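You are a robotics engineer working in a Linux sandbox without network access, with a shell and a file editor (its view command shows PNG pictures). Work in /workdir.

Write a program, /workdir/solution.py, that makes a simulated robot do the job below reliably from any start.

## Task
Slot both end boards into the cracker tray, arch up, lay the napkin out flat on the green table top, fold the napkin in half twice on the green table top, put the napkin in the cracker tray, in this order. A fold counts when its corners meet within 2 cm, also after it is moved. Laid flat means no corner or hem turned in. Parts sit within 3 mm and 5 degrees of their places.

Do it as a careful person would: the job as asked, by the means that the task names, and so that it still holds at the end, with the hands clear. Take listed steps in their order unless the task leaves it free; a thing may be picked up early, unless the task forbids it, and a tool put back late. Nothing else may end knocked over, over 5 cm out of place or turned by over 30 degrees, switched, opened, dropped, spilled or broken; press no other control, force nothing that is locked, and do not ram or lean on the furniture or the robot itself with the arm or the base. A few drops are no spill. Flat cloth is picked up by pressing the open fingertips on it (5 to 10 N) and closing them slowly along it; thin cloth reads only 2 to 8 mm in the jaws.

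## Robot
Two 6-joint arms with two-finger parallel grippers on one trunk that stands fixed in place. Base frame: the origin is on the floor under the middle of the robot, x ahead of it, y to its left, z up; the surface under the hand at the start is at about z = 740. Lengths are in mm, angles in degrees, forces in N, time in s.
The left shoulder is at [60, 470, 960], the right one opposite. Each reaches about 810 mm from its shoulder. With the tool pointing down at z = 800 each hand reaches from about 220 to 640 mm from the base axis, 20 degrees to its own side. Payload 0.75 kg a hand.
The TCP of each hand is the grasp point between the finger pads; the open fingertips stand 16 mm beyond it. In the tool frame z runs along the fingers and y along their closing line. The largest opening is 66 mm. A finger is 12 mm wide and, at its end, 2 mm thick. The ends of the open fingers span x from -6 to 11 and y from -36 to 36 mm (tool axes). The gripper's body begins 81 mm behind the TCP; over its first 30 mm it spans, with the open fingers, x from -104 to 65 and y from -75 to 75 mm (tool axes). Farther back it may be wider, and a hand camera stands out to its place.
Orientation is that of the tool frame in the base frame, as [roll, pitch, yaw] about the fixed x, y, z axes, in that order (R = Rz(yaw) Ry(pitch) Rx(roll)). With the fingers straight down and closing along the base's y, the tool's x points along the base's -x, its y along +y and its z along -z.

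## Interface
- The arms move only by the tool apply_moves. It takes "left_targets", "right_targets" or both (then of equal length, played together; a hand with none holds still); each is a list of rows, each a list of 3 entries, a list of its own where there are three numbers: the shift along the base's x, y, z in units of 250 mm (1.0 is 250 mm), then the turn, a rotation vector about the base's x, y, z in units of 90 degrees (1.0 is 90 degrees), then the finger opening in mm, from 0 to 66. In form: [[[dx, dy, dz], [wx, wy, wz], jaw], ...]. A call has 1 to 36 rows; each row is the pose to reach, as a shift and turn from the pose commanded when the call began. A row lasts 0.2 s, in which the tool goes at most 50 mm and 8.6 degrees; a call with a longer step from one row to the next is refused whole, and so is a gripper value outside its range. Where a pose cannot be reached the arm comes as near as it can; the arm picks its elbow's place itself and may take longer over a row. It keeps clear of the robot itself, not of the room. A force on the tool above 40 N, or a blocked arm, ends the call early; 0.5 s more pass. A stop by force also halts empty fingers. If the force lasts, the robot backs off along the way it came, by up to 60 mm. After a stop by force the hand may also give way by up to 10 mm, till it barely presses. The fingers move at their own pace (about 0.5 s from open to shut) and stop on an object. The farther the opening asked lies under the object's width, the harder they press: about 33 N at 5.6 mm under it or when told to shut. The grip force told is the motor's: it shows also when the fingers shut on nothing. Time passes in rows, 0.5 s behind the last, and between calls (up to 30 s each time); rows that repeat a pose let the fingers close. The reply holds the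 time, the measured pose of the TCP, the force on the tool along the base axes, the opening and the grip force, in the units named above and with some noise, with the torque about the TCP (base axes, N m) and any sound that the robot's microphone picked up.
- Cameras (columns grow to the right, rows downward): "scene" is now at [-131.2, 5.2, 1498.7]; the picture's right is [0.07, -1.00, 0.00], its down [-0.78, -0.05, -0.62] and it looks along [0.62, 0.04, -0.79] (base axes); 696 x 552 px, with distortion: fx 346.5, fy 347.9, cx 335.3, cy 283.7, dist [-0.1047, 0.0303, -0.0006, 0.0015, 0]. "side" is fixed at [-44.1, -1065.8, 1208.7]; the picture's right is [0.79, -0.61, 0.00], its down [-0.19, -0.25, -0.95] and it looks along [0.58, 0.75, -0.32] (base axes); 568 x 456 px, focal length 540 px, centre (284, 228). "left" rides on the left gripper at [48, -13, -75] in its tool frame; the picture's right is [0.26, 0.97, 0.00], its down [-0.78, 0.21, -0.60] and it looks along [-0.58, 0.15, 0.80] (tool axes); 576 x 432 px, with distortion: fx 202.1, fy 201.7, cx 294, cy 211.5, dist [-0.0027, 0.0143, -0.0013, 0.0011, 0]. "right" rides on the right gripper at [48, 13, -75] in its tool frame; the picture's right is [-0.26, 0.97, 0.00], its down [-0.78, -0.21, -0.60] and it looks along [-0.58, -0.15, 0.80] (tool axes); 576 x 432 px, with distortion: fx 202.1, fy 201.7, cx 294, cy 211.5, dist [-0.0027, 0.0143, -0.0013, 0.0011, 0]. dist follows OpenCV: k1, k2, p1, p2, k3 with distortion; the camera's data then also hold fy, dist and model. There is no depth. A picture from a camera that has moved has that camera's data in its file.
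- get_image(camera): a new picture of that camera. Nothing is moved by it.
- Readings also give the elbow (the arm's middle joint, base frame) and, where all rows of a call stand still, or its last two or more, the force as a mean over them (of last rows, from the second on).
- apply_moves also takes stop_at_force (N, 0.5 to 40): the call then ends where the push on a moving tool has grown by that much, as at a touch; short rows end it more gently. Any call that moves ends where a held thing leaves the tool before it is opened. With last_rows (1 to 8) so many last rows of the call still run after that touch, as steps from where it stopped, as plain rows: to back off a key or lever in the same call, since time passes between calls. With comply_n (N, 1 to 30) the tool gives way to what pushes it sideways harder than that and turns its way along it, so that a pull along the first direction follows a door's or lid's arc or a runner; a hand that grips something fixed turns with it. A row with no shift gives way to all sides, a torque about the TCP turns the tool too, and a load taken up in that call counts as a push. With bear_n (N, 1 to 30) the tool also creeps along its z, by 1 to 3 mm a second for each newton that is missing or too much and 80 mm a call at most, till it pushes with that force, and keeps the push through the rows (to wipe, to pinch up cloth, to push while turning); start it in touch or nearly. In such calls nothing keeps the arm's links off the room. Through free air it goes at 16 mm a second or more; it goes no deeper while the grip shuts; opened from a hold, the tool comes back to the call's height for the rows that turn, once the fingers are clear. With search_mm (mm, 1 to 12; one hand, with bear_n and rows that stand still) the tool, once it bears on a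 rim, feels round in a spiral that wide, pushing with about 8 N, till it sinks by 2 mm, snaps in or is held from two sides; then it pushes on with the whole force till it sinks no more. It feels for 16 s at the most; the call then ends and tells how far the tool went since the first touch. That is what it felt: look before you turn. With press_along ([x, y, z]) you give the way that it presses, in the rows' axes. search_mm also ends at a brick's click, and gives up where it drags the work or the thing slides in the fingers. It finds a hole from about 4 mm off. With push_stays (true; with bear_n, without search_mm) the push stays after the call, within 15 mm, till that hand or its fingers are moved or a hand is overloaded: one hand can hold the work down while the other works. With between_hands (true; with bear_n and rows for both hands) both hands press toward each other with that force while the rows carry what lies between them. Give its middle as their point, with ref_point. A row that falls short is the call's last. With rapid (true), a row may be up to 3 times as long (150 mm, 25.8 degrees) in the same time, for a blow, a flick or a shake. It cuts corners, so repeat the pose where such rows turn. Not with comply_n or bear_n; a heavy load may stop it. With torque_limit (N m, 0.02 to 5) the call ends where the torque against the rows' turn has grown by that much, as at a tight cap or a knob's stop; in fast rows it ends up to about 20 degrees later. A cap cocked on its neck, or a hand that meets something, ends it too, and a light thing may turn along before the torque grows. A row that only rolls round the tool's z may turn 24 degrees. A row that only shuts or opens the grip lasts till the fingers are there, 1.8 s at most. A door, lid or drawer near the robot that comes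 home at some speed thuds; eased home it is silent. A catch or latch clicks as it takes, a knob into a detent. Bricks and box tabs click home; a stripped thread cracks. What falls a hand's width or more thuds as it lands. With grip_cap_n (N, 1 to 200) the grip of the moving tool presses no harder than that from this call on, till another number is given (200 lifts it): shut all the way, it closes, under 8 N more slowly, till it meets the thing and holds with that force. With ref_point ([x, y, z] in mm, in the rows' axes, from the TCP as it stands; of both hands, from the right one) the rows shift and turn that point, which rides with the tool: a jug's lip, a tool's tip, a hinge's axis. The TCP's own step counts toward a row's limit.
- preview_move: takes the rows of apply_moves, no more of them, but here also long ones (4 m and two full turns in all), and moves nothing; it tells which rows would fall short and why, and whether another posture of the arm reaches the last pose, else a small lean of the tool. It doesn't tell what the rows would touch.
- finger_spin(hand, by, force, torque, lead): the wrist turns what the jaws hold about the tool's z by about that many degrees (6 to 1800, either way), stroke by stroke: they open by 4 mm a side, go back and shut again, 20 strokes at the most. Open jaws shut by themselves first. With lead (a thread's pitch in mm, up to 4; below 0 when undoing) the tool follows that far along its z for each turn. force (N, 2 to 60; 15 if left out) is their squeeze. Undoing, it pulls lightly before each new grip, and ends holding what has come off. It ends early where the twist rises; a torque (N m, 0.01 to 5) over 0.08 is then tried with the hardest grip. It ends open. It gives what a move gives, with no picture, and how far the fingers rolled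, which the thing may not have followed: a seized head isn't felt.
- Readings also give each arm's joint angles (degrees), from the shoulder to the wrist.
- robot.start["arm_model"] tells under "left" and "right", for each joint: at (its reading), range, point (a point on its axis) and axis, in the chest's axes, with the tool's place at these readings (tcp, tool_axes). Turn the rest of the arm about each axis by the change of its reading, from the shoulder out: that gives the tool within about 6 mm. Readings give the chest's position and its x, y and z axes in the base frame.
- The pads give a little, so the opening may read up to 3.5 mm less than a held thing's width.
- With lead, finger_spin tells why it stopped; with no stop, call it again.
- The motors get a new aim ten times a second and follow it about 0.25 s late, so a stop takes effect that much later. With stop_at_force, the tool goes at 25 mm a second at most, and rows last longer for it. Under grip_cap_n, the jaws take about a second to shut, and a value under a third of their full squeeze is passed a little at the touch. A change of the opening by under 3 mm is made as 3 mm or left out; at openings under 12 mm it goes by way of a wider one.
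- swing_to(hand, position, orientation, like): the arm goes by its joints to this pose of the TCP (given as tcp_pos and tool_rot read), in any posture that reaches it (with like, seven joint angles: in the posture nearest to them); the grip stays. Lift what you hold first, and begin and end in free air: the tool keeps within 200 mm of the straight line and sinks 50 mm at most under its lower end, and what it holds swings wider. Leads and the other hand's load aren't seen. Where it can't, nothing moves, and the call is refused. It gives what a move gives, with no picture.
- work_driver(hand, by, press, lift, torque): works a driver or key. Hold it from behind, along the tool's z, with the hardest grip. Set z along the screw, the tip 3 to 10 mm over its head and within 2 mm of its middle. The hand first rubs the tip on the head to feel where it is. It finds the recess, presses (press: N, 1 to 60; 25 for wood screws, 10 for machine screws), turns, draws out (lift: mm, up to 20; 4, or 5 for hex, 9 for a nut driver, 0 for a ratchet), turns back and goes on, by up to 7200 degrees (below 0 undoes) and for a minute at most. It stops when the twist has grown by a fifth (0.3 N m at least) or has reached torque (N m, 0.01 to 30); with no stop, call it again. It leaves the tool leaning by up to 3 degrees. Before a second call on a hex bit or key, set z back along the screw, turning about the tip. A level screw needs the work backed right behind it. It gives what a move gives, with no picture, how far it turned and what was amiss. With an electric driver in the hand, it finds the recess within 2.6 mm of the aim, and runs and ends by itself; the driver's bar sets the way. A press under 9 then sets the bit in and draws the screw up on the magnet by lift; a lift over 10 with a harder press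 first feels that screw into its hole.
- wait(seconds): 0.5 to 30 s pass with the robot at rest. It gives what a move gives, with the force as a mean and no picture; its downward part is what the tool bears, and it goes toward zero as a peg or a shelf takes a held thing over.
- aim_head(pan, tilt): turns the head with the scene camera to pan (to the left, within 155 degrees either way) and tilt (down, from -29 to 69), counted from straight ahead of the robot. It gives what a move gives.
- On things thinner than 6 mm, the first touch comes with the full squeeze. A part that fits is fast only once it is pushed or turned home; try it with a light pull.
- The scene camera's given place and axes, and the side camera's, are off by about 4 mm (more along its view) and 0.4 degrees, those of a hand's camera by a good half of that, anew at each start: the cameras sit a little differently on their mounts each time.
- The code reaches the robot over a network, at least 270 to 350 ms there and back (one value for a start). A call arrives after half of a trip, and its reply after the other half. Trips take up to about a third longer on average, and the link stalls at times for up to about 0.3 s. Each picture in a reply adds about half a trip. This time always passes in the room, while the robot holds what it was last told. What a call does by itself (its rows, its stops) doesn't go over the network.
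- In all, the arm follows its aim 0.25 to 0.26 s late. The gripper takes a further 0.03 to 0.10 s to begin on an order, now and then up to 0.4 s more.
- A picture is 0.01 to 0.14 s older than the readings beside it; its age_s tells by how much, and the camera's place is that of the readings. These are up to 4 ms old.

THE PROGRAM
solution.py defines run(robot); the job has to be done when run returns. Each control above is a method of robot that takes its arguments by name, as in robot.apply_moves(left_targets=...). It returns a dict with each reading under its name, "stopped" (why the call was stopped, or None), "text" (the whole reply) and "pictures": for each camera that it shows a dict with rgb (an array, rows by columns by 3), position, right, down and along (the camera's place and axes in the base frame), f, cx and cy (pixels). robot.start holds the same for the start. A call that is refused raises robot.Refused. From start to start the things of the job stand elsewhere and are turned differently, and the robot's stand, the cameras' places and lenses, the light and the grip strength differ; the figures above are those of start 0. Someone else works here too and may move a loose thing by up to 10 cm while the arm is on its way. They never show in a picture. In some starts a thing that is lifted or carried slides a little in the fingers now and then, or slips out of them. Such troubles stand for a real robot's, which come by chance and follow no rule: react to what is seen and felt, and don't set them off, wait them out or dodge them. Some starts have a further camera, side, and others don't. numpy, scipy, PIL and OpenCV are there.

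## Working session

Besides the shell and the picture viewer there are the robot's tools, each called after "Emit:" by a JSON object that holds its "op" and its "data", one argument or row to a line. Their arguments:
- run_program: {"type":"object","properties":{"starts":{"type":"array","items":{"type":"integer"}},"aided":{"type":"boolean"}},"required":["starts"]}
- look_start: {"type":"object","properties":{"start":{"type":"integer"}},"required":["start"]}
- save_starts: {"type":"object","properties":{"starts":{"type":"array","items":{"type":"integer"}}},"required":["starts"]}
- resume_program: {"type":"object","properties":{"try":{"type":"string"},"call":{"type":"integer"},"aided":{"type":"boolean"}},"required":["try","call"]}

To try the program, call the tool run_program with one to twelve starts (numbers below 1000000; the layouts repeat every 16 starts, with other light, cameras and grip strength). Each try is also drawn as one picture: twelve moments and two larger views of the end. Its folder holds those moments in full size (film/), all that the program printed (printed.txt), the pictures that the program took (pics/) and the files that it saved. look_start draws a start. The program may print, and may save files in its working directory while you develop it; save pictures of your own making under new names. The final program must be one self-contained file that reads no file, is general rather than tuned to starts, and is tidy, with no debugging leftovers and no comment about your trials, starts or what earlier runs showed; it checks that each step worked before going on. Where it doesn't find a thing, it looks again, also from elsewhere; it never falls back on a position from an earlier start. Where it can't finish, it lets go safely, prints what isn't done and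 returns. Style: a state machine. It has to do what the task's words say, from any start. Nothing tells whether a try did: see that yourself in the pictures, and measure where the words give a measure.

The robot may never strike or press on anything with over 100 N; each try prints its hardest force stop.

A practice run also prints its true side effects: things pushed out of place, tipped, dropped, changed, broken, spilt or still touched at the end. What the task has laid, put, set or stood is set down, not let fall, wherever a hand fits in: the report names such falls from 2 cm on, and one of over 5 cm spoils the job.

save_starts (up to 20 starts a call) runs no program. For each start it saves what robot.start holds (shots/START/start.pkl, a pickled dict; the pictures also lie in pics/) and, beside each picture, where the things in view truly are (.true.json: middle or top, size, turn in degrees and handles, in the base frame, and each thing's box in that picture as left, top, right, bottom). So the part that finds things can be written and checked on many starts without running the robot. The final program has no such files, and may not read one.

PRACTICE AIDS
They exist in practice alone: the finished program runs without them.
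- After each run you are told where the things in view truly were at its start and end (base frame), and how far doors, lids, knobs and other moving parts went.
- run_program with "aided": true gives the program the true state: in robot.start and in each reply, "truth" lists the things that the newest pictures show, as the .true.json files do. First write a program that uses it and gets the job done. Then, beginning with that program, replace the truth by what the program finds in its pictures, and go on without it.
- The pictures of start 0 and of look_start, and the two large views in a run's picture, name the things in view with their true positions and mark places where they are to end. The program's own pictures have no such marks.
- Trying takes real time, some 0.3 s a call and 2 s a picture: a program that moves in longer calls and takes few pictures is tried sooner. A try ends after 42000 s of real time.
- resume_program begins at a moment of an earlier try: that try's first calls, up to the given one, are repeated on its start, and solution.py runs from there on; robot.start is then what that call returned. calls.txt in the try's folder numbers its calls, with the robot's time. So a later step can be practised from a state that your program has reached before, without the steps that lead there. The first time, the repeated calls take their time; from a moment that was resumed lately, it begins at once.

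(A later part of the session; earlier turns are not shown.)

```bash
cd /workdir; cat src/j_job.py
```

```text
# ---------------------------------------------------------------- the job

STEPS = ("slot both end boards into the tray", "lay the napkin out flat", "fold the napkin twice", "put the napkin in the tray")
GAZES = ((0.0, 52.0), (-12.0, 55.0), (12.0, 49.0))
ASIDE = (0.0, 220.0, 0.0)

# Seconds after which laying the napkin out is given up.
PATIENCE = 3800.0

# The share of the fingertips' turn that the cloth under them follows, and how often one fold is turned.
TWIST_YIELD, MOST_TWISTS = 0.72, 6

# The hand camera's reading up to which the corners of a fold meet, and the skew from which a flat napkin is turned.
MEETING, WRONG_BIAS = 21.0, 3.0

# Per state: how often it may be entered, and the state that follows a setback in it.
STATES = {
    "orient": (4, "orient"), "fetch_board": (8, "count_boards"), "seat_board": (10, "count_boards"),
    "find_board": (12, "count_boards"), "pass_board": (5, "count_boards"), "take_back": (6, "count_boards"),
    "count_boards": (24, "count_boards"), "spread": (80, "set_down"), "drag": (14, "set_down"), "peel": (8, "set_down"),
    "hang": (22, "set_down"), "turn": (24, "set_down"), "shove": (24, "set_down"), "draw_back": (24, "set_down"),
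    "tug": (24, "set_down"), "smooth": (16, "set_down"), "turn_bias": (16, "set_down"), "fold": (8, "set_down"),
    "check_fold": (99, "set_down"), "aim": (40, "set_down"), "gather": (18, "set_down"), "iron": (18, "set_down"),
    "stow": (10, "set_down"), "inspect": (10, "inspect"), "tidy": (8, "inspect"),
    "retrieve": (6, "set_down"), "set_down": (24, "set_down"), "give_up": (2, "give_up")}


class Job:
    """The state machine: each state is a method that returns the name of the next."""

    def __init__(self, robot):
        self.rig = Rig(robot)
        self.arms = self.left, self.right = self.rig.left, self.rig.right
        self.deadline = time.monotonic() + PATIENCE
        self.joiner, self.hands = Joiner(self.rig, self.right, self.left), Hands(self.rig)
        self.steps_done, self.visits, self.setbacks, self.gaze = 0, dict.fromkeys(STATES, 0), dict.fromkeys(STATES, 0), 0
        self.tray, self.seated, self.rack, self.racked, self.rack_moved = None, [], None, [-1, 1], pose()
        self.table, self.cloth, self.home, self.goal = None, None, None, None
        self.leading, self.moves, self.bias_turns = np.zeros(3), [], 0
        self.open_corner, self.aims, self.chores, self.haul = None, 0, [], None

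    def run(self):
        state = "orient"
        while state != "done":
            state = self.step(state)
        print("Not done: " + "; ".join(STEPS[self.steps_done:]) if self.steps_done < len(STEPS) else "The job is done.")

    def step(self, state):
        limit, recovery = STATES[state]
        self.visits[state] += 1
        if self.visits[state] > limit:
            return "done" if state == "give_up" else "give_up"
        try:
            print(state.replace("_", " "), end="; ")
            return getattr(self, state)()
        except (Setback, ArithmeticError, LookupError, RuntimeError, TypeError, ValueError, cv2.error) as setback:
            print(f"setback: {setback!r}")
            self.setbacks[state] += 1
            return recovery

    # ------------------------------------------------------------ looking

    @property
    def tray_pose(self):
        return self.tray[0].frame.world

    @property
    def rest(self):
        return resting_place(self.table, self.arms, self.home)

    def search(self, find, name):
        """What find makes of a scene picture; as long as that is None, the head looks from another direction."""
        for _ in GAZES:
            found = find(self.rig.look())
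            if found is not None:
                return found
            self.gaze = (self.gaze + 1) % len(GAZES)
            self.rig.call("aim_head", pan=GAZES[self.gaze][0], tilt=GAZES[self.gaze][1])
        raise Setback(f"{name} is not to be seen")

    def track_tray(self, shot):
        """Brings the tray's place up to date; returns the picture if that shows it."""
        if self.tray is not None:
            tray = tray_bodies(self.tray_pose, self.seated)
            if best_fit([shot], [tray], outline=(5, 3), edge=(2, 1.5))[1] > 0.55:
                self.tray = tray
                return shot
        T = find_tray(shot, self.seated)
        if T is None:
            return None
        self.tray = tray_bodies(T, self.seated)
        return shot

    def view_napkin(self):
        """Looks at the table with the hands out of the way; the cloth is None if the napkin is all in the tray."""
        def find(shot):
            table = self.track_tray(shot) and Table(shot, self.tray_pose)
            return table if table and (table.cloth is not None or table.stowed is not None or table.draped) else None

        self.rig.park(*self.arms)
        self.table = self.search(find, "the napkin")
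        self.cloth = None if self.table.cloth is None else Cloth(self.table)
        self.home = free_middle(self.table)
        return self.table, self.cloth

    def orient(self):
        """Finds the tray, and calibrates both arms and all cameras on it."""
        rig, left, right = self.rig, self.left, self.right
        rig.park(left, right)
        rig.call("aim_head", pan=GAZES[self.gaze][0], tilt=GAZES[self.gaze][1])
        self.search(self.track_tray, "the tray")
        tray = self.tray_pose
        middle, views = tray[:3, 3] + UP * 20, []
        for group in ([(right, middle + [-80, -40, 350], 180, 8), (left, [380, 330, 1000], 90, 52)],
                      [(right, middle + [-60, 230, 260], 90, 48)],
                      [(right, middle + [40, -120, 280], 90, 0), (left, [450, 150, 1000], 45, 50)],
                      [(right, middle + [-100, -200, 300], 230, 45), (left, [330, 20, 1000], 100, 45)]):
            rig.travel({arm: arm.nearest(viewing_pose(middle, np.array(eye), yaw, slant)) for arm, eye, yaw, slant in group})
            for arm, *_ in group:
                shot = rig.look(arm, 15, 5)
                mount = measure_mount(shot, arm)
                if fit([shot], [Body(TRAY, Frame(tray))], outline=(40, 30, 20, 10, 5)).min() > 0.5:
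                    views.append((arm, arm.q.copy(), shot, mount))
        rig.park(left, right)
        self.tray = tray_bodies(calibrate(rig, rig.look(), views, tray), ())
        return "fetch_board"

    # ------------------------------------------------------------ the boards

    def fetch_board(self):
        """Takes the nearest board out of the rack."""
        def find(shot):
            rack = self.track_tray(shot) and find_rack(shot, self.racked, self.tray)
            return rack and (rack, Table(shot, self.tray_pose))

        self.rig.park(self.right)
        (rack, nearest, *rest), table = self.search(find, "the rack")
        self.rack = rack.frame.world
        plan = plan_fetch(self.right, nearest.frame.world, rest, self.tray, self.slot)
        rack, nearest, *rest = bodies = rack_bodies(self.rack, self.racked)
        self.joiner.take([nearest, rack] + rest, self.tray, plan)
        move, T = plan_pull(self.right, bodies, self.joiner.grip, self.tray, table, self.rack_moved)
        self.rack, self.racked, self.rack_moved = rack.frame.world @ move, self.racked[1:], self.rack_moved @ move
        if not np.allclose(move, pose()):
            self.joiner.pull(T)
        self.joiner.lift()
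        return "seat_board"

    @property
    def slot(self):
        """The free slot farthest from the rack."""
        rack = self.tray_pose if self.rack is None else self.rack
        return max({-1, 1} - set(self.seated), key=lambda side: apart(self.tray_pose @ slot_pose(side), rack)[0])

    def find_board(self):
        """Looks for a board that is neither in the rack nor in a slot, and picks it up or slides it to where it can."""
        def find(shot):
            guesses = self.track_tray(shot) and spot_board(shot, self.tray + rack, joiner.last_place, radius)
            return (guesses, Table(shot, self.tray_pose)) if guesses else None

        arm, joiner, radius = self.right, self.joiner, 210 + 70 * self.setbacks["find_board"]
        rack = [] if self.rack is None else rack_bodies(self.rack, self.racked)
        self.rig.park(*self.arms)
        guesses, table = self.search(find, "the fallen board")
        board = joiner.locate(guesses, rack, self.tray)
        plan = board[2, 2] > 0.7 and plan_fetch(arm, board, rack[1:], self.tray, self.slot)
        if plan:
            joiner.take([loose_board(board, 0.2)], rack + self.tray, plan)
            joiner.lift()
            return "seat_board"
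        T = plan_picking(arm, board, rack + self.tray, 1.0)
        if T is None:
            self.hands.draw({arm: plan_slide(arm, board, rack + self.tray, table)})
            return "find_board"
        joiner.close_on([loose_board(board, 0.2)], rack + self.tray, inverse(board) @ T, WIDE_GAP, face_of(board)[:3, 2], by_edges)
        joiner.lift()
        return "pass_board"

    def pass_board(self):
        """Passes the fallen board to the left hand."""
        self.joiner.pass_on()
        return "take_back"

    def take_back(self):
        """Has the left hand turn the board upright, and takes it from there by its arch."""
        held = self.joiner.turn_upright()
        board = self.joiner.locate([shifted(held, (0, 0, height)) for height in (0, -15, 15)], [], [])
        self.joiner.take([loose_board(board, 0.2)], [], plan_fetch(
            self.right, board, [], self.tray, self.slot, lambda T: hands_apart([T, self.left.pose], BOARD_JAW)))
        self.joiner.withdraw_helper()
        self.search(self.track_tray, "the tray")
        return "seat_board"

    def seat_board(self):
        """Slots the board in the hand into the tray."""
        slot = self.slot
        ways = ways_to_seat(self.right, self.right.pose, self.joiner.grip, self.tray, slot, -2.0)
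        if not ways:
            raise Setback("the slot is out of reach")
        tray = self.joiner.seat(self.tray, ways[0][1], self.seated)
        self.seated.append(slot)
        self.tray = tray_bodies(tray[0].frame.world, self.seated)
        return self.after_boards()

    def count_boards(self):
        """After a setback: goes on with a board that is still in the fingers, or else looks which slots are filled."""
        if self.joiner.helping is not None:
            if by_faces(self.left):
                return "take_back"
            self.joiner.withdraw_helper()
        if self.joiner.holds():
            self.joiner.lift()
            self.search(self.track_tray, "the tray")
            return "seat_board" if by_faces(self.right) else "pass_board"
        self.joiner.back_off()
        self.rig.park(self.right)
        self.seated = seated_boards(self.search(self.track_tray, "the tray"), self.tray_pose)
        self.tray = tray_bodies(self.tray_pose, self.seated)
        if self.setbacks["fetch_board"] > 3:
            self.racked = []
        return self.after_boards()

    def after_boards(self):
        if len(self.seated) < 2:
            return "find_board" if len(self.seated) + len(self.racked) < 2 else "fetch_board"
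        self.steps_done = 1
        return "spread"

    # ------------------------------------------------------------ laying the napkin flat

    def spread(self):
        """Looks at the napkin and decides how to get it flat."""
        table, cloth = self.view_napkin()
        self.steps_done, self.goal = 1, self.home
        if time.monotonic() > self.deadline:
            return "give_up"
        if cloth is None or (table.stowed is not None or table.draped) and cloth.share < 0.3:
            return "retrieve"
        lenience = min(1 + 0.04 * max(len(self.moves) - 8, 0), 1.4)
        front = cloth.outline[:, 0].min()
        if front > table.near + 4 or cloth.nearly_open and front > self.rest[:, 0].min() - 14:
            if cloth.flaws(cloth.ears if self.just("smooth") else ()) < (1 if cloth.ears else lenience):
                self.steps_done = 2
                return "turn_bias" if cloth.skew > WRONG_BIAS and self.bias_turns < 2 else "fold"
            if self.just("shove") and cloth.flaws(cloth.ears) < lenience:
                return "smooth"
        if self.just("shove") and cloth.nearly_open and cloth.lengths[[0, 2]].max() < SIDE - 6:
            self.leading = heading(0)
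        if self.just("turn") and cloth.share > 0.74:
            return "shove"
        if cloth.nearly_open and sum(move in ("turn", "shove") for move in self.moves[-8:]) < 8:
            if cloth.worst_hem(self.leading) == NEAR_HEM:
                if not self.just("shove", "shove"):
                    return "shove"
            elif self.just("shove") or "turn" not in self.moves[-3:]:
                return "turn"
        if not cloth.nearly_open and self.moves[-4:].count("hang") >= 3 and "drag" not in self.moves[-4:]:
            self.goal = self.home + ASIDE
        if np.linalg.norm(cloth.middle - self.goal) > 130:
            return "drag"
        return "peel" if cloth.share < 0.35 and any(map(self.just, ("fold", "hang", "stow"))) else "hang"

    def just(self, *moves):
        """Whether these were the last things done to the napkin."""
        return tuple(self.moves[-len(moves):]) == moves

    def note(self, move):
        self.moves.append(move)
        self.open_corner = None

    def drag(self):
        """Slides the napkin over the table by its foremost part, which also loosens a heap."""
        strokes = plan_drag(self.table, self.cloth, self.arms, self.goal)
        if strokes is None:
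            raise Setback("the napkin is out of reach")
        self.note("drag")
        self.hands.draw(strokes)
        self.leading = np.zeros(3)
        return "spread"

    def peel(self):
        """Opens a folded or tightly heaped napkin by carrying its uppermost corner over the rest."""
        plan = plan_peel(self.table, self.cloth, self.left, heading(-90) if self.open_corner is None else self.open_corner)
        if plan is None:
            return "hang"
        self.note("peel")
        self.hands.take(plan[0])
        self.hands.follow(plan[1], speed=130)
        self.hands.release([self.left])
        self.leading = np.zeros(3)
        return "spread"

    def hang(self):
        """Lifts the napkin by the ends of its most hem-like edge, stretches it and lays it out."""
        margin = CORNER_INSET + 5 * self.setbacks["hang"] % 15
        edges = self.cloth.edges(self.leading)
        plan = plan_hang(self.table, edges, self.cloth, self.arms, self.home, margin)
        if edges and edges[0][0] < 4 and (plan is None or plan[0] > edges[0][0] + 3.5) and not self.just("swivel"):
            strokes = plan_swivel(self.table, self.cloth, self.arms, self.home, *edges[0][1:])
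            if strokes:
                self.note("swivel")
                self.hands.draw(strokes)
                self.leading = np.zeros(3)
                return "spread"
        if plan is None:
            self.goal = self.home + ASIDE
            return "drag"
        _, poses, way = plan
        self.note("hang")
        self.hands.take(poses)
        paths = plan_lift(self.table, self.pair(), self.home)
        if paths is None:
            raise Setback("the napkin cannot be lifted")
        self.hands.follow(paths, speed=130, hold=2)
        self.hands.stretch(self.left, self.right)
        lay, paths = plan_opening(self.table, self.pair(), self.home, way)
        self.hands.lay_out(paths, lay)
        self.leading = lay.travel
        return "draw_back" if lay.over_edge else "spread"

    def pair(self):
        return Pair({arm: arm.pose for arm in self.arms})

    def quarter_turn(self, ways):
        """Turns the napkin on the table in the first of these ways (1 is counter-clockwise) that can be; returns whether it did."""
        self.note("turn")
        rest = self.rest
        for way in ways:
            spin = 90 * way + wrap(bearing(rest[1] - rest[0]) - bearing(self.cloth.normals[FAR_HEM]))
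            strokes = plan_turn(self.table, self.cloth, self.arms, rest.mean(axis=0), spin)
            if strokes:
                self.hands.draw(strokes)
                self.leading = rot_z(90 * way) @ self.leading
                return True
        return False

    def turn(self):
        """Brings the napkin's worst hem toward the robot."""
        ways = {RIGHT_HEM: [-1], LEFT_HEM: [1]}.get(self.cloth.worst_hem(self.leading), [-1, 1])
        return "spread" if self.quarter_turn(ways) else "hang"

    def turn_bias(self):
        """Turns a napkin whose weave gives along the wrong diagonal. Along the other, that makes up for the second fold's thickness."""
        self.bias_turns += 1
        return "spread" if self.quarter_turn([-1, 1]) else "fold"

    def shove(self):
        """Pushes the napkin over the table's near edge, where a hem that is turned in drops open."""
        self.note("shove")
        strokes = plan_shove(self.table, self.cloth, self.arms, self.rest)
        if strokes is None:
            return "hang"
        self.hands.draw(strokes)
        return "draw_back"

    def draw_back(self):
        """Draws the napkin back onto the table by its far corners, which pulls it smooth."""
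        table, cloth = self.view_napkin()
        strokes = cloth and plan_draw_back(table, cloth, {self.left: 2, self.right: 1}, self.rest)
        if not strokes:
            return "spread" if cloth is None else "drag"
        self.hands.draw(strokes)
        return "tug" if cloth.peaks[1, 0] - tip_of(strokes[self.right][0])[0] > 80 else "spread"

    def tug(self):
        """Has the left hand pull out the waves behind the far right corner, which the right hand could not get near."""
        table, cloth = self.view_napkin()
        if cloth and cloth.nearly_open and cloth.lengths[2] - cloth.lengths[0] > 8 and self.rest[1, 0] - cloth.corners[1, 0] > 8:
            strokes = plan_draw_back(table, cloth, {self.left: 1}, self.rest)
            if strokes:
                self.hands.draw(strokes)
        return "spread"

    def smooth(self):
        """Strokes corner tips that stand up outward and presses them flat."""
        self.note("smooth")
        for k in self.cloth.ears:
            stroke = plan_smoothing(self.table, self.arms, self.cloth.corners[k], unit(self.cloth.corners[k] - self.cloth.middle))
            if stroke:
                self.hands.smooth(*stroke)
                self.rig.park(stroke[0])
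        return "spread"

    # ------------------------------------------------------------ folding and stowing

    def fold(self):
        """Lifts the napkin by its middle line and lays it down doubled; then swings one end of the crease onto the other."""
        left, right = self.arms
        plan = plan_fold(self.table, self.arms, self.cloth.corners, self.tray_pose)
        if plan is None or self.setbacks["fold"] % 3 == 2:
            self.setbacks["fold"] += plan is not None
            return "hang" if self.just("shove", "shove") else "shove"
        poses, lay, paths = plan
        self.note("fold")
        self.hands.take(poses)
        self.hands.lay_fold(paths)
        grasp, other_end = Pair(poses), right.tip
        beyond = 2 * (grasp.middle - self.cloth.corners.mean(axis=0)) @ heading(grasp.line) + SWING_LAG
        self.hands.release([right], 14 * lay.travel)
        self.rig.park(right)
        swing = (swing_path(self.table, left, left.pose, other_end - beyond * lay.across, lay.travel)
                 or swing_path(self.table, left, left.pose, other_end, lay.travel))
        if swing is None:
            raise Setback("the second fold is out of reach")
        self.hands.follow(swing, speed=40)
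        self.hands.release([left], 14 * lay.travel)
        self.open_corner, self.aims, self.bias_turns = -unit(lay.travel + lay.across), 0, 0
        self.chores = ["gather", "iron", "iron", "gather"]
        return "check_fold"

    def check_fold(self):
        """Looks whether the napkin is a neat quarter, and whether its closed corner points to the tray."""
        _, cloth = self.view_napkin()
        if cloth is None or not cloth.folded:
            print("The napkin does not lie neatly folded; laying it out again.")
            return "spread"
        corner, outward = cloth.corner_toward(-self.open_corner)
        self.open_corner = -outward
        astray = Haul(self.tray_pose, cloth.middle).direction @ outward < math.cos(math.radians(22))
        if self.aims < MOST_TWISTS and (astray or tray_distance(self.tray_pose, corner) < 22):
            return "aim"
        self.steps_done = 2 if self.chores else 3
        return self.chores[0] if self.chores else "stow"

    def aim(self):
        """Turns the folded napkin so that its closed corner points to the tray."""
        self.aims += 1
        plan = plan_twist(self.table, self.arms, self.cloth, -self.open_corner, self.tray_pose)
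        if plan is None:
            raise Setback("the folded napkin is out of reach")
        self.hands.twist(*plan)
        self.open_corner = rot_z(TWIST_YIELD * wrap(tool_yaw(plan[2]) - tool_yaw(plan[1]))) @ self.open_corner
        return "check_fold"

    def gather(self):
        """Looks at the napkin's four corners from close by and brings them together."""
        corner, outward = self.cloth.corner_toward(self.open_corner)
        poses = plan_straddle(self.table, self.right, self.left, corner, outward)
        if poses is None:
            return "aim" if self.aims < MOST_TWISTS else "spread"
        slack = 5 * ("iron" in self.chores)
        if not self.meet(self.hands.gather(poses, self.right, self.left, corner, outward, NEAT_SPREAD + slack) - slack):
            print("The napkin's corners do not meet; laying it out again.")
            return "spread"
        self.chores.pop(0)
        return "check_fold"

    def meet(self, spread):
        """Whether corners that are seen this far apart meet; a doubtful reading counts for less after several folds."""
        return spread < MEETING + max(self.moves.count("fold") - 2, 0)

    def iron(self):
        """Presses one of the two creases sharp, so that the layers keep their places when the napkin is moved."""
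        self.chores.pop(0)
        open_corner, outward = self.cloth.corner_toward(self.open_corner)
        start, end = (self.cloth.corner_toward(rot_z(angle) @ outward)[0] for angle in (180, 90 if "iron" in self.chores else -90))
        plan = plan_ironing(self.table, self.arms, start, end, unit(open_corner - end))
        if plan:
            self.hands.iron(*plan)
        return "check_fold"

    def stow(self):
        """Takes the folded napkin by its closed corner and draws it over the rim into the tray."""
        arm, middle = self.right, self.cloth.middle
        corner, outward = self.cloth.corner_toward(-self.open_corner)
        poses = plan_straddle(self.table, self.left, arm, corner, outward, lambda T: Haul(self.tray_pose, middle).path(arm, T))
        if poses is None:
            return "aim" if self.aims < MOST_TWISTS else "spread"
        self.hands.bite(poses, self.left, arm, corner, outward)
        self.track_tray(self.rig.look())
        self.haul = Haul(self.tray_pose, middle)
        path = self.haul.path(arm, arm.pose)
        if path is None:
            raise Setback("the tray is out of reach with the napkin")
        self.note("stow")
        self.hands.follow({arm: path}, speed=90)
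        self.hands.release([arm], gap=PINCH_GAP)
        return "inspect"

    def inspect(self):
        """Looks whether the napkin lies in the tray."""
        table, cloth = self.view_napkin()
        if table.stowed is None or table.draped or cloth is not None and cloth.share > 0.03:
            print("The napkin is not all in the tray; laying it out again.")
            return "spread"
        return "tidy"

    def tidy(self):
        """Looks from close by whether the corners still meet in the tray, and nudges them together if not."""
        arm, (corner, outward) = self.right, self.haul.tail
        above = arm.nearest(tip_pose(corner - outward * 14 + UP * (BOARD_HEIGHT + 12), bearing(outward)))
        self.rig.travel({arm: above}, jaw=WIDE_GAP, height=860)
        corner, width, spread = self.hands.tips(arm, corner, outward)
        for gap in TIDY_GAPS:
            outward = unit(corner - self.haul.end)
            plan = width > TIDY_SPREAD and plan_tidy(self.table, arm, corner, outward, width)
            if not plan:
                break
            self.hands.tidy(arm, *plan, outward, gap)
            self.rig.travel({arm: above}, jaw=WIDE_GAP, height=820)
            corner, width, spread = self.hands.tips(arm, corner, outward)
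        self.rig.park(arm)
        if not self.meet(spread):
            print("The napkin's corners have come apart; laying it out again.")
            return "spread"
        self.steps_done = 4
        return "done"

    # ------------------------------------------------------------ recovery

    def retrieve(self):
        """Pinches the napkin where it lies in the tray, to lay it back on the table."""
        depth = depth_in(self.table.stowed & self.table.chart.polygon(apply(self.tray_pose, box([-70, 70], [-70, 70], [0]))))
        point = self.table.chart.place(np.unravel_index(depth.argmax(), depth.shape))
        stances = [stance for along in (0, 45, 90, 135)
                   for stance in self.table.stances(self.right, point, along + 20 * self.visits["retrieve"], level=TRAY_FLOOR)]
        if not stances:
            raise Setback("the napkin is out of reach in the tray")
        self.hands.take({self.right: min(stances, key=lambda stance: stance[0])[1]})
        return "set_down"

    def set_down(self):
        """Lays what the hands still hold of the napkin on the free table, and frees them."""
        holding = [arm for arm in self.arms if holds_cloth(arm)]
        if holding and (max(arm.tip[2] for arm in holding) > TABLE_Z + 70 or tray_distance(self.tray_pose, holding[0].tip) < 1):
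            self.open_corner = None
            self.hands.rise([arm for arm in self.arms if arm not in holding and arm.tip[2] < TABLE_Z + 30])
            self.rig.park(*(arm for arm in self.arms if arm not in holding))
            self.rig.move(plan_setting_down(self.table, holding, self.home), speed=110)
        self.hands.release([arm for arm in self.arms if arm in holding or arm.tip[2] < TABLE_Z + 30], gap=DRAW_GAP)
        return "spread" if self.open_corner is None else "check_fold"

    def give_up(self):
        """Puts down what the hands hold and takes them clear."""
        if self.joiner.holds() or self.joiner.helping is not None:
            self.joiner.put_down(self.tray)
        elif self.table is not None:
            self.set_down()
        self.rig.park(*self.arms)
        return "done"


def run(robot):
    Job(robot).run()
```

```bash
cd /workdir; cat src/f_boards.py
```

```text
# ---------------------------------------------------------------- the end boards

GRIP_Z, BOARD_JAW, SLOT_DEPTH, CARRY_LIFT = BOARD_HEIGHT - 13, 30.0, WALL_TOP - TRAY_FLOOR, 84.0
PASSING_PLACE = (400.0, -20.0, 915.0)
BOARD_CORE = box([-40, 0, 40], [0], [12, 40])
GRIPS = [(yaw, lean, along) for yaw in (0, 180) for lean in (30, 35, 20, 10, 0) for along in (0, -15, 15, -30, 30, -42, 42)]


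def board_grip(yaw, lean, along):
    """The tool on a board's top edge, in the board's axes."""
    return tool_pose([along, 0, GRIP_Z], yaw, lean) @ pose([-PAD_X, 0, 0])


def keeps_clear(T, gap, bodies, margin=4.0):
    points = apply(T, hand_points(gap))
    low = points[points[:, 2] < PLATFORM_TOP + 2 + margin]
    return (points[:, 2].min() > TABLE_Z + margin and not np.any(low[:, 0] < PLATFORM_X + 2 + margin)
            and all(body.clearance(points) > margin for body in bodies))


def by_faces(arm):
    return arm.jaw == 0 and 5 < arm.gap < 13


def by_edges(arm):
    return arm.jaw == 0 and BOARD_HEIGHT - 9 < arm.gap < BOARD_HEIGHT + 4


def ease(arm, T, heights, least=2.0):
    """A cost that grows toward the end of the arm's reach at a pose and these heights over it; inf beyond."""
    slack = min(arm.slack(shifted(T, UP * height)) for height in heights)
    return np.inf if slack < least else (max(9 - slack, 0) / 4) ** 2


def tipped_poses(arm, board, grip, height):
    """(cost, tool pose, degrees) for a grip on a board that is tipped toward the robot about this height."""
    pivot = pose(UP * height)
    for tipped in (0, 4, 8, 12, 18, 26):
        T = board @ pivot @ pose(rotation=rot_x(tipped)) @ inverse(pivot) @ grip
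        cost = ease(arm, T, (0, 45)) + (tipped / 6) ** 2 + 8 * (tipped > 8)
        if cost < np.inf:
            yield cost, T, tipped
        if cost < 0.5:
            return


def ways_to_take(arm, board, others, grips=GRIPS):
    """(cost, tool pose, opening, grip) for a board that stands upright."""
    found = []
    for yaw, lean, along in grips:
        grip = board_grip(yaw, lean, along)
        for cost, T, tipped in tipped_poses(arm, board, grip, 25):
            if keeps_clear(T, BOARD_JAW, others):
                found.append((cost + ((lean - 30) / 25) ** 2 + (along / 40) ** 2, T, BOARD_JAW + 0.7 * tipped, grip))
    return sorted(found, key=lambda way: way[0])


def ways_to_seat(arm, start, grip, tray, side, margin):
    """(cost, the board's pose in the tray's axes) for a board held with this grip, coming from the start pose."""
    found = []
    for half_turn in (0, 180):
        seat = slot_pose(side) @ pose(rotation=rot_z(half_turn))
        T = tray[0].frame.world @ seat @ grip
        cost = ease(arm, T, (0, CARRY_LIFT), max(margin / 2, 0))
        if cost < np.inf and keeps_clear(T, BOARD_JAW, tray, margin):
            cost += 2 * (not keeps_clear(T, BOARD_JAW, tray, margin + 6))
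            roll = arm.joints(T)[5]
            found.append((cost + (max(abs(roll) - 110, 0) / 50) ** 2 + abs(roll - arm.joints(start)[5]) / 150, seat))
    return sorted(found, key=lambda way: way[0])


def plan_fetch(arm, board, others, tray, side, suits=lambda T: True):
    """The best (tool in the board's axes, opening) that takes a standing board so that it can go into this slot; or None."""
    plans = []
    for cost, T, jaw, grip in [way for way in ways_to_take(arm, board, others + tray) if suits(way[1])][:30]:
        plans += [(cost + way[0], inverse(board) @ T, jaw) for way in ways_to_seat(arm, T, grip, tray, side, 4.0)[:1]]
    return min(plans, key=lambda plan: plan[0])[1:] if plans else None


def plan_pull(arm, rack, grip, tray, table, before):
    """The least (move in its own axes, tool pose) that brings the rack within easy reach, after the moves before."""
    home, options = rack[0].frame.world, []
    outline = np.array([[x, y, 0] for x in np.linspace(-118, 118, 9) for y in (-40, 40)])
    walls = Body(Solid([box([-125, 125], [-128, 128], [-50, 50])]), tray[0].frame)
    margin = min(walls.clearance(apply(home, outline)) - 1, 10)
    tallest = max(table.at(table.height, apply(home, outline)).max(), TABLE_Z + LOW_THINGS)
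    for shift, swing in itertools.product((0, 10, 20, 30, 38, 55, 75), (0, -7, 7, -14, 14, -21, 21)):
        move = pose([0, -shift, 0], rot_z(swing))
        T, (distance, angle) = home @ move, apart(before @ move, pose())
        held = min(tipped_poses(arm, T @ rack[1].frame.local, grip, 8), key=lambda way: way[0], default=None)
        if (held is None or walls.clearance(apply(T, outline)) < margin
                or table.at(table.height, apply(T, outline)).max() > tallest):
            continue
        cost = 0.5 * held[0] + 3 * (shift != 0 or swing != 0) + (distance / 25) ** 2 + (angle / 15) ** 2
        cost += 30 * (distance > 42 or angle > 24)
        if len(rack) == 3:
            ways = ways_to_take(arm, T @ rack[2].frame.guess, tray, GRIPS[::3])
            cost += ways[0][0] if ways else 60
        options.append((cost, move, held[1]))
    return min(options, key=lambda option: option[0])[1:] if options else (pose(), None)


def face_of(board):
    """Axes in the middle of a lying board's upper face, with x along the board and z out of the face."""
    return board @ BOARD_MIDDLE @ pose(rotation=rot_x(-90 * np.sign(board[2, 1]))) @ pose(UP * 5)


def plan_picking(arm, board, bodies, margin):
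    """The best tool pose, or None, with the open fingers beside both long edges of a lying board."""
    found, face = [], face_of(board)
    for yaw, lean, along in itertools.product((0, 180), range(-40, 41, 10), (0, -20, 20, -38, 38)):
        T = face @ touch_pose(np.array([along, 0, -8.5]), yaw, lean, yaw, WIDE_GAP)
        cost, tips = ease(arm, T, (0, 45)), apply(T, box([-1, 10], [-35, 35], [TIP - 6]))
        if cost < np.inf and keeps_clear(T, WIDE_GAP, bodies, margin) and all(body.clearance(tips) > margin for body in bodies):
            found.append((cost + (lean / 25) ** 2 + (along / 40) ** 2 + effort(arm, T, 11), T))
    return min(found, key=lambda way: way[0])[1] if found else None


def plan_slide(arm, board, bodies, table):
    """The shortest stroke of the fingertips that slides a lying board, along and then across, to where it can be picked up."""
    face, points = face_of(board), apply(board, BOARD.points[::3]) + UP * 2
    outward = bearing(face[:3, 3] - SHOULDER[arm.name])
    margin = min(0, *(body.clearance(points) for body in bodies)) - 3
    tallest = max(table.at(table.height, points).max(), TABLE_Z + LOW_THINGS) + 15
    for step in sorted(itertools.product(range(-210, 211, 30), (0, -20, 20, -45, 45, -70, 70, -110, 110)), key=np.linalg.norm):
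        shifts = np.cumsum([np.zeros(3), *(face[:3, :2] * step).T], axis=0) * [1, 1, 0]
        swept = np.vstack([points + shift for shift in np.linspace(shifts[:-1], shifts[1:], 5).reshape(-1, 3)])
        if (min(body.clearance(swept) for body in bodies) < margin or table.at(table.height, swept).max() > tallest
                or swept[:, 0].min() < table.near or plan_picking(arm, shifted(board, shifts[-1]), bodies, 5) is None):
            continue
        for lead, lean, off in itertools.product((0, 40, 75), range(0, 64, 9), (0, -45, 45, -90, 90)):
            stroke = [touch_pose(face[:3, 3] + lead * unit(shifts[1]) + 1.1 * shift, outward + 180 + off, lean, outward, STROKE_GAP)
                      for shift in shifts]
            if all(ease(arm, T, (0, 45)) < 2 and keeps_clear(T, STROKE_GAP, bodies) for T in stroke):
                return stroke
    raise Setback("the fallen board is out of reach")


def righting(board):
    """Poses in which a board in the air turns upright about its length."""
    upright = pose(PASSING_PLACE, rot_z(90 * np.sign(board[1, 0])))
    return [blend(board @ BOARD_MIDDLE, upright, part) @ inverse(BOARD_MIDDLE) for part in np.linspace(0, 1, 5)]


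def plan_passing(arm, grip, other):
    """(the board's pose, the other hand's grip) to pass a board that is held by its edges, so that it can be turned upright."""
    found = []
    for end, yaw, pitch, roll, aside, about in itertools.product((1, -1), (0, -20, 20), (0, 18, 36), (90, 65, 115), (0, -50), (0, 180)):
        attitude = rot_x(pitch) @ rot_z(90 * end + yaw) @ rot_x(-roll * np.sign(grip[1, 2]))
        board = pose(np.add(PASSING_PLACE, [0, aside, 0]), attitude) @ inverse(BOARD_MIDDLE)
        hold = tool_pose([end * (BOARD_HALF - 24), 0, 22], about, 45, 90 + 90 * end) @ pose([-PAD_X, 0, 0])
        way = [board @ hold @ pose(-UP * 100)] + [T @ hold for T in righting(board)]
        cost = ease(arm, board @ grip, (0, 55)) + max(ease(other, T, [0], 6) for T in way)
        if cost < np.inf and other.follows(way) and hands_apart([board @ grip, board @ hold], WIDE_GAP):
            cost += np.abs(other.joints(way[1]) - other.joints(way[-1])).sum() / 150 + effort(other, way[1], 11)
            found.append((cost + abs(arm.joints(board @ grip)[5] - arm.q[5]) / 150 + abs(roll - 90) / 50, board, hold))
    if not found:
        raise Setback("the board cannot be passed to the other hand")
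    return min(found, key=lambda option: option[0])[1:]


class Joiner:
    """Moves boards into the tray with one hand, watching with its camera and the scene camera.

    The other hand helps to turn a fallen board upright. Their grips are kept as the tool's pose in the board's axes.
    """

    def __init__(self, rig, arm, helper):
        self.rig, self.arm, self.helper = rig, arm, helper
        self.drift, self.grip, self.helping, self.last_place = np.eye(4), None, None, arm.tip

    def look(self):
        return [self.rig.look(self.arm, 1.5, 0.5), self.rig.look()]

    def measure(self, shots, bodies, others=()):
        """Fits bodies to the pictures and notes how far the hand truly is from its reading; returns the agreements."""
        scores = fit(shots, bodies, others, outline=(9, 5), edge=(3, 2, 1.5))
        self.drift = self.arm.pose @ inverse(shots[0].hand.world)
        return scores

    def go(self, path, **options):
        return self.rig.move({self.arm: [self.drift @ T for T in path]}, **options)

    def back_off(self):
        if self.grip is not None:
            self.last_place = self.arm.tip
        self.rig.grip([self.arm], WIDE_GAP if self.arm.gap > 45 else BOARD_JAW)
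        self.rig.move({self.arm: self.arm.nearest(shifted(self.arm.pose, UP * 55))}, speed=110)
        self.grip = None

    def holds(self):
        return self.grip is not None and (by_faces(self.arm) or by_edges(self.arm))

    def close_on(self, bodies, others, grip, jaw, back, held):
        """Looks at the first of these bodies, a board, from just behind a grip, and shuts the fingers on it."""
        rig, arm, board = self.rig, self.arm, bodies[0].frame
        rig.travel({arm: arm.nearest(shifted(board.world @ grip, back * 45))}, jaw=jaw, height=880)
        if self.measure(self.look(), bodies, others)[:, 0].mean() < 0.45:
            raise Setback("the board is not where it was")
        for heights in ((30, 13), (0,)):
            way = [arm.nearest(self.drift @ shifted(board.world @ grip, back * height)) for height in heights]
            if rig.move({arm: way}, speed=70, hold=1)["stopped"]:
                raise Setback("the fingers met something on the way to the board")
            rig.settle({arm: way[-1]})
        rig.grip([arm], 0.0)
        if not held(arm):
            raise Setback("the fingers did not get hold of the board")
        self.grip = inverse(board.world) @ inverse(self.drift) @ arm.pose

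    def take(self, bodies, others, plan):
        """Takes the first of these bodies, a standing board, by its faces."""
        if plan is None:
            raise Setback("the board is out of reach")
        self.close_on(bodies, others, *plan, bodies[0].frame.world[:3, 2], by_faces)
        yaw = 0 if self.grip[0, 0] > 0 else 180
        lean = math.degrees(math.atan2(self.grip[0, 2], -self.grip[2, 2])) * (1 if yaw == 0 else -1)
        self.grip = tool_pose(self.grip[:3, 3] * [1, 0, 1], yaw, lean)

    def locate(self, guesses, bodies, others):
        """Looks from two sides at a board that is near one of these poses, and at the bodies beside it; returns its pose."""
        rig, arm = self.rig, self.arm
        middle, shots = apply(guesses[0], BOARD_MIDDLE[:3, 3]), [rig.look()]
        for side in (-35, 35):
            back = bearing(SHOULDER[arm.name] - middle) + side
            rig.travel({arm: arm.nearest(viewing_pose(middle, middle + 170 * heading(back) + UP * 190, back, 42))}, jaw=WIDE_GAP)
            shots.append(rig.look(arm, 1.5, 0.5))
        fits = [best_fit(shots, [[loose_board(T)]], outline=(30, 15, 8, 4), likeness=board_likeness) for T in guesses]
        fits += [best_fit(shots, [[loose_board(T)]], bodies, outline=(30, 15, 8, 4), likeness=board_likeness) for T in guesses[-3:]]
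        board = max((score * all(body.clearance(apply(board.frame.world, BOARD_CORE)) > -1 for body in bodies), k, board)
                    for k, ((board,), score) in enumerate(fits))[2]
        twins = [board.frame.world @ BOARD_MIDDLE @ pose(rotation=rot_x(turn)) @ inverse(BOARD_MIDDLE) for turn in (0, 180)]
        (board,), _ = best_fit(shots, [[loose_board(T, 0.5)] for T in twins], bodies, outline=(15, 8, 4), likeness=board_likeness)
        if fit(shots, [board] + bodies, others)[:, 0].mean() < 0.45:
            raise Setback("the board is not to be made out")
        self.last_place = board.frame.world[:3, 3]
        return board.frame.world

    def pass_on(self):
        """Gives the board that is held by its edges to the other hand, which takes one end by its faces."""
        rig, arm, helper = self.rig, self.arm, self.helper
        board, hold = plan_passing(arm, self.grip, helper)
        rig.travel({arm: board @ self.grip})
        T = arm.pose @ inverse(self.grip) @ hold
        rig.travel({helper: T @ pose(-UP * 100)}, jaw=WIDE_GAP)
        rig.move({helper: T}, speed=60, hold=1)
        rig.grip([helper], 0.0)
        self.helping = hold
        if not by_faces(helper):
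            self.withdraw_helper()
            raise Setback("the other hand did not get hold of the board")

    def turn_upright(self):
        """Leaves the board to the other hand, which turns it upright; returns its pose."""
        self.back_off()
        self.rig.park(self.arm)
        self.rig.move({self.helper: [T @ self.helping for T in righting(self.helper.pose @ inverse(self.helping))]}, speed=100)
        if not by_faces(self.helper):
            raise Setback("the board slipped from the fingers")
        return self.helper.pose @ inverse(self.helping)

    def withdraw_helper(self):
        self.rig.grip([self.helper], PINCH_GAP)
        self.helping, self.last_place = None, self.helper.tip
        self.rig.move({self.helper: self.helper.nearest(self.helper.pose @ pose(-UP * 90))}, speed=110)
        self.rig.park(self.helper)

    def pull(self, T):
        """Slides the rack over the table by the board that is held in it."""
        self.go([shifted(inverse(self.drift) @ self.arm.pose, UP * 1.5), shifted(T, UP * 1.5)], speed=45, hold=1)

    def lift(self):
        """Draws the board straight up to the height at which it is carried."""
        arm, start = self.arm, self.arm.pose
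        rise = TABLE_Z + RACK_FLOOR + GRIP_Z + CARRY_LIFT - start[2, 3]
        if rise > 45:
            self.rig.move({arm: shifted(start, UP * 20)}, speed=50)
            self.rig.move({arm: [arm.nearest(shifted(start, UP * height)) for height in (45, rise)]}, speed=120)
        if not self.holds():
            raise Setback("the board slipped from the fingers")

    def board_in_hand(self, shots, others):
        """The held board as the pictures show it: where it was gripped, or else where it has slid to."""
        best, at_pads = (0.0, None), pose(self.grip[:3, 3])
        for drop, tilt in itertools.product((0, 9, -9, 18), (0, 10, -10, 22, -22)):
            slid = inverse(self.grip) @ at_pads @ pose(-UP * drop, rot_y(tilt)) @ inverse(at_pads)
            board = Body(BOARD, Frame(slid, Play([5, 0.3, 4], [0.4, 3, 0.4]), Frame(self.arm.pose)))
            _, score = best_fit(shots, [[board]], others, outline=(9, 5), edge=(3, 2), likeness=board_likeness)
            best = max(best, (score, board.frame.local), key=lambda found: found[0])
            if score > 0.6:
                break
        if best[0] < 0.3:
            raise Setback("the board is not to be seen in the fingers")
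        return Body(BOARD, Frame(best[1], Play([4, 0.3, 4], [0.4, 3, 0.4]), shots[0].hand))

    def aim(self, tray, seated):
        """Measures the tray and the board in the hand anew; returns the tray's bodies."""
        shots, tray = self.look(), tray_bodies(tray[0].frame.world, seated)
        board = self.board_in_hand(shots, tray)
        scores = self.measure(shots, tray + [board])
        self.grip = inverse(board.frame.local)
        if scores[:, 0].max() < 0.5:
            raise Setback("the tray is not where it was")
        return tray

    def seat(self, tray, seat, seated):
        """Enters one end of the board, lays it against the wall, then levels the board and presses it down."""
        def at(height, along=0.0, tilt=0.0):
            return tray[0].frame.world @ seat @ pose([along * end, 0, height], rot_y(tilt * end)) @ self.grip

        rig, arm, end = self.rig, self.arm, np.sign(self.grip[0, 0])
        self.drift = np.eye(4)
        rig.travel({arm: at(SLOT_DEPTH + 20)}, height=TABLE_Z + GRIP_Z + CARRY_LIFT)
        for _ in range(3):
            tray = self.aim(tray, seated)
            goal = self.drift @ at(SLOT_DEPTH + 20)
            if np.dot(apart(arm.pose, goal), [1.0, 2.0]) < 12:
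                break
            if not keeps_clear(at(0), BOARD_JAW, tray, -2.0):
                raise Setback("the board has turned too far in the fingers")
            rig.move({arm: goal}, speed=80)
        self.go([at(SLOT_DEPTH + 12, -2.5, 3.5)], speed=60, hold=1)
        rig.settle({arm: self.drift @ at(SLOT_DEPTH + 12, -2.5, 3.5)}, 1.2)
        way = [at(SLOT_DEPTH - 3, -2.5, 3.5), at(SLOT_DEPTH - 3, 1.8, 3.5), at(SLOT_DEPTH - 12, 1.5)]
        if not self.go(way, speed=22, hold=1, stop_at_force=22)["stopped"]:
            self.go([at(12, 1.5)], speed=25, stop_at_force=22)
            rig.play({arm: [(arm.q, 0.0)] * 6}, bear_n=9, press_along=DOWN)
        if by_faces(arm) and (inverse(self.drift) @ arm.pose)[2, 3] < at(7)[2, 3]:
            tray = self.aim(tray, seated)
            off = inverse(at(0) @ inverse(self.grip)) @ inverse(self.drift) @ arm.pose @ inverse(self.grip)
            feet = apply(off, box([-BOARD_HALF, BOARD_HALF], [0], [0]))
            if np.abs(feet[:, 1]).max() < 4 and feet[:, 2].max() < 4:
                self.back_off()
                return tray
        rig.move({arm: arm.nearest(shifted(arm.pose, UP * 45))}, speed=70)
        raise Setback("the board did not go into its slot")

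    def put_down(self, tray):
        """Lowers the held board until it touches, over the tray's floor if the hand has it upright, and lets go."""
        if self.helping is None and by_faces(self.arm):
            poses = [tray[0].frame.world @ pose(UP * TRAY_FLOOR, rot_z(yaw)) @ self.grip for yaw in (45, 135, 225, 315)]
            self.rig.travel({self.arm: shifted(max(poses, key=self.arm.slack), UP * 30)}, height=TABLE_Z + GRIP_Z + CARRY_LIFT + 20)
        if self.helping is not None:
            self.turn_upright()
        arm = self.arm if self.helping is None else self.helper
        self.rig.move({arm: arm.nearest(shifted(arm.pose, UP * (TABLE_Z + 18 - arm.pose[2, 3])))}, speed=25, stop_at_force=10)
        if self.helping is None:
            self.back_off()
        else:
            self.withdraw_helper()
```

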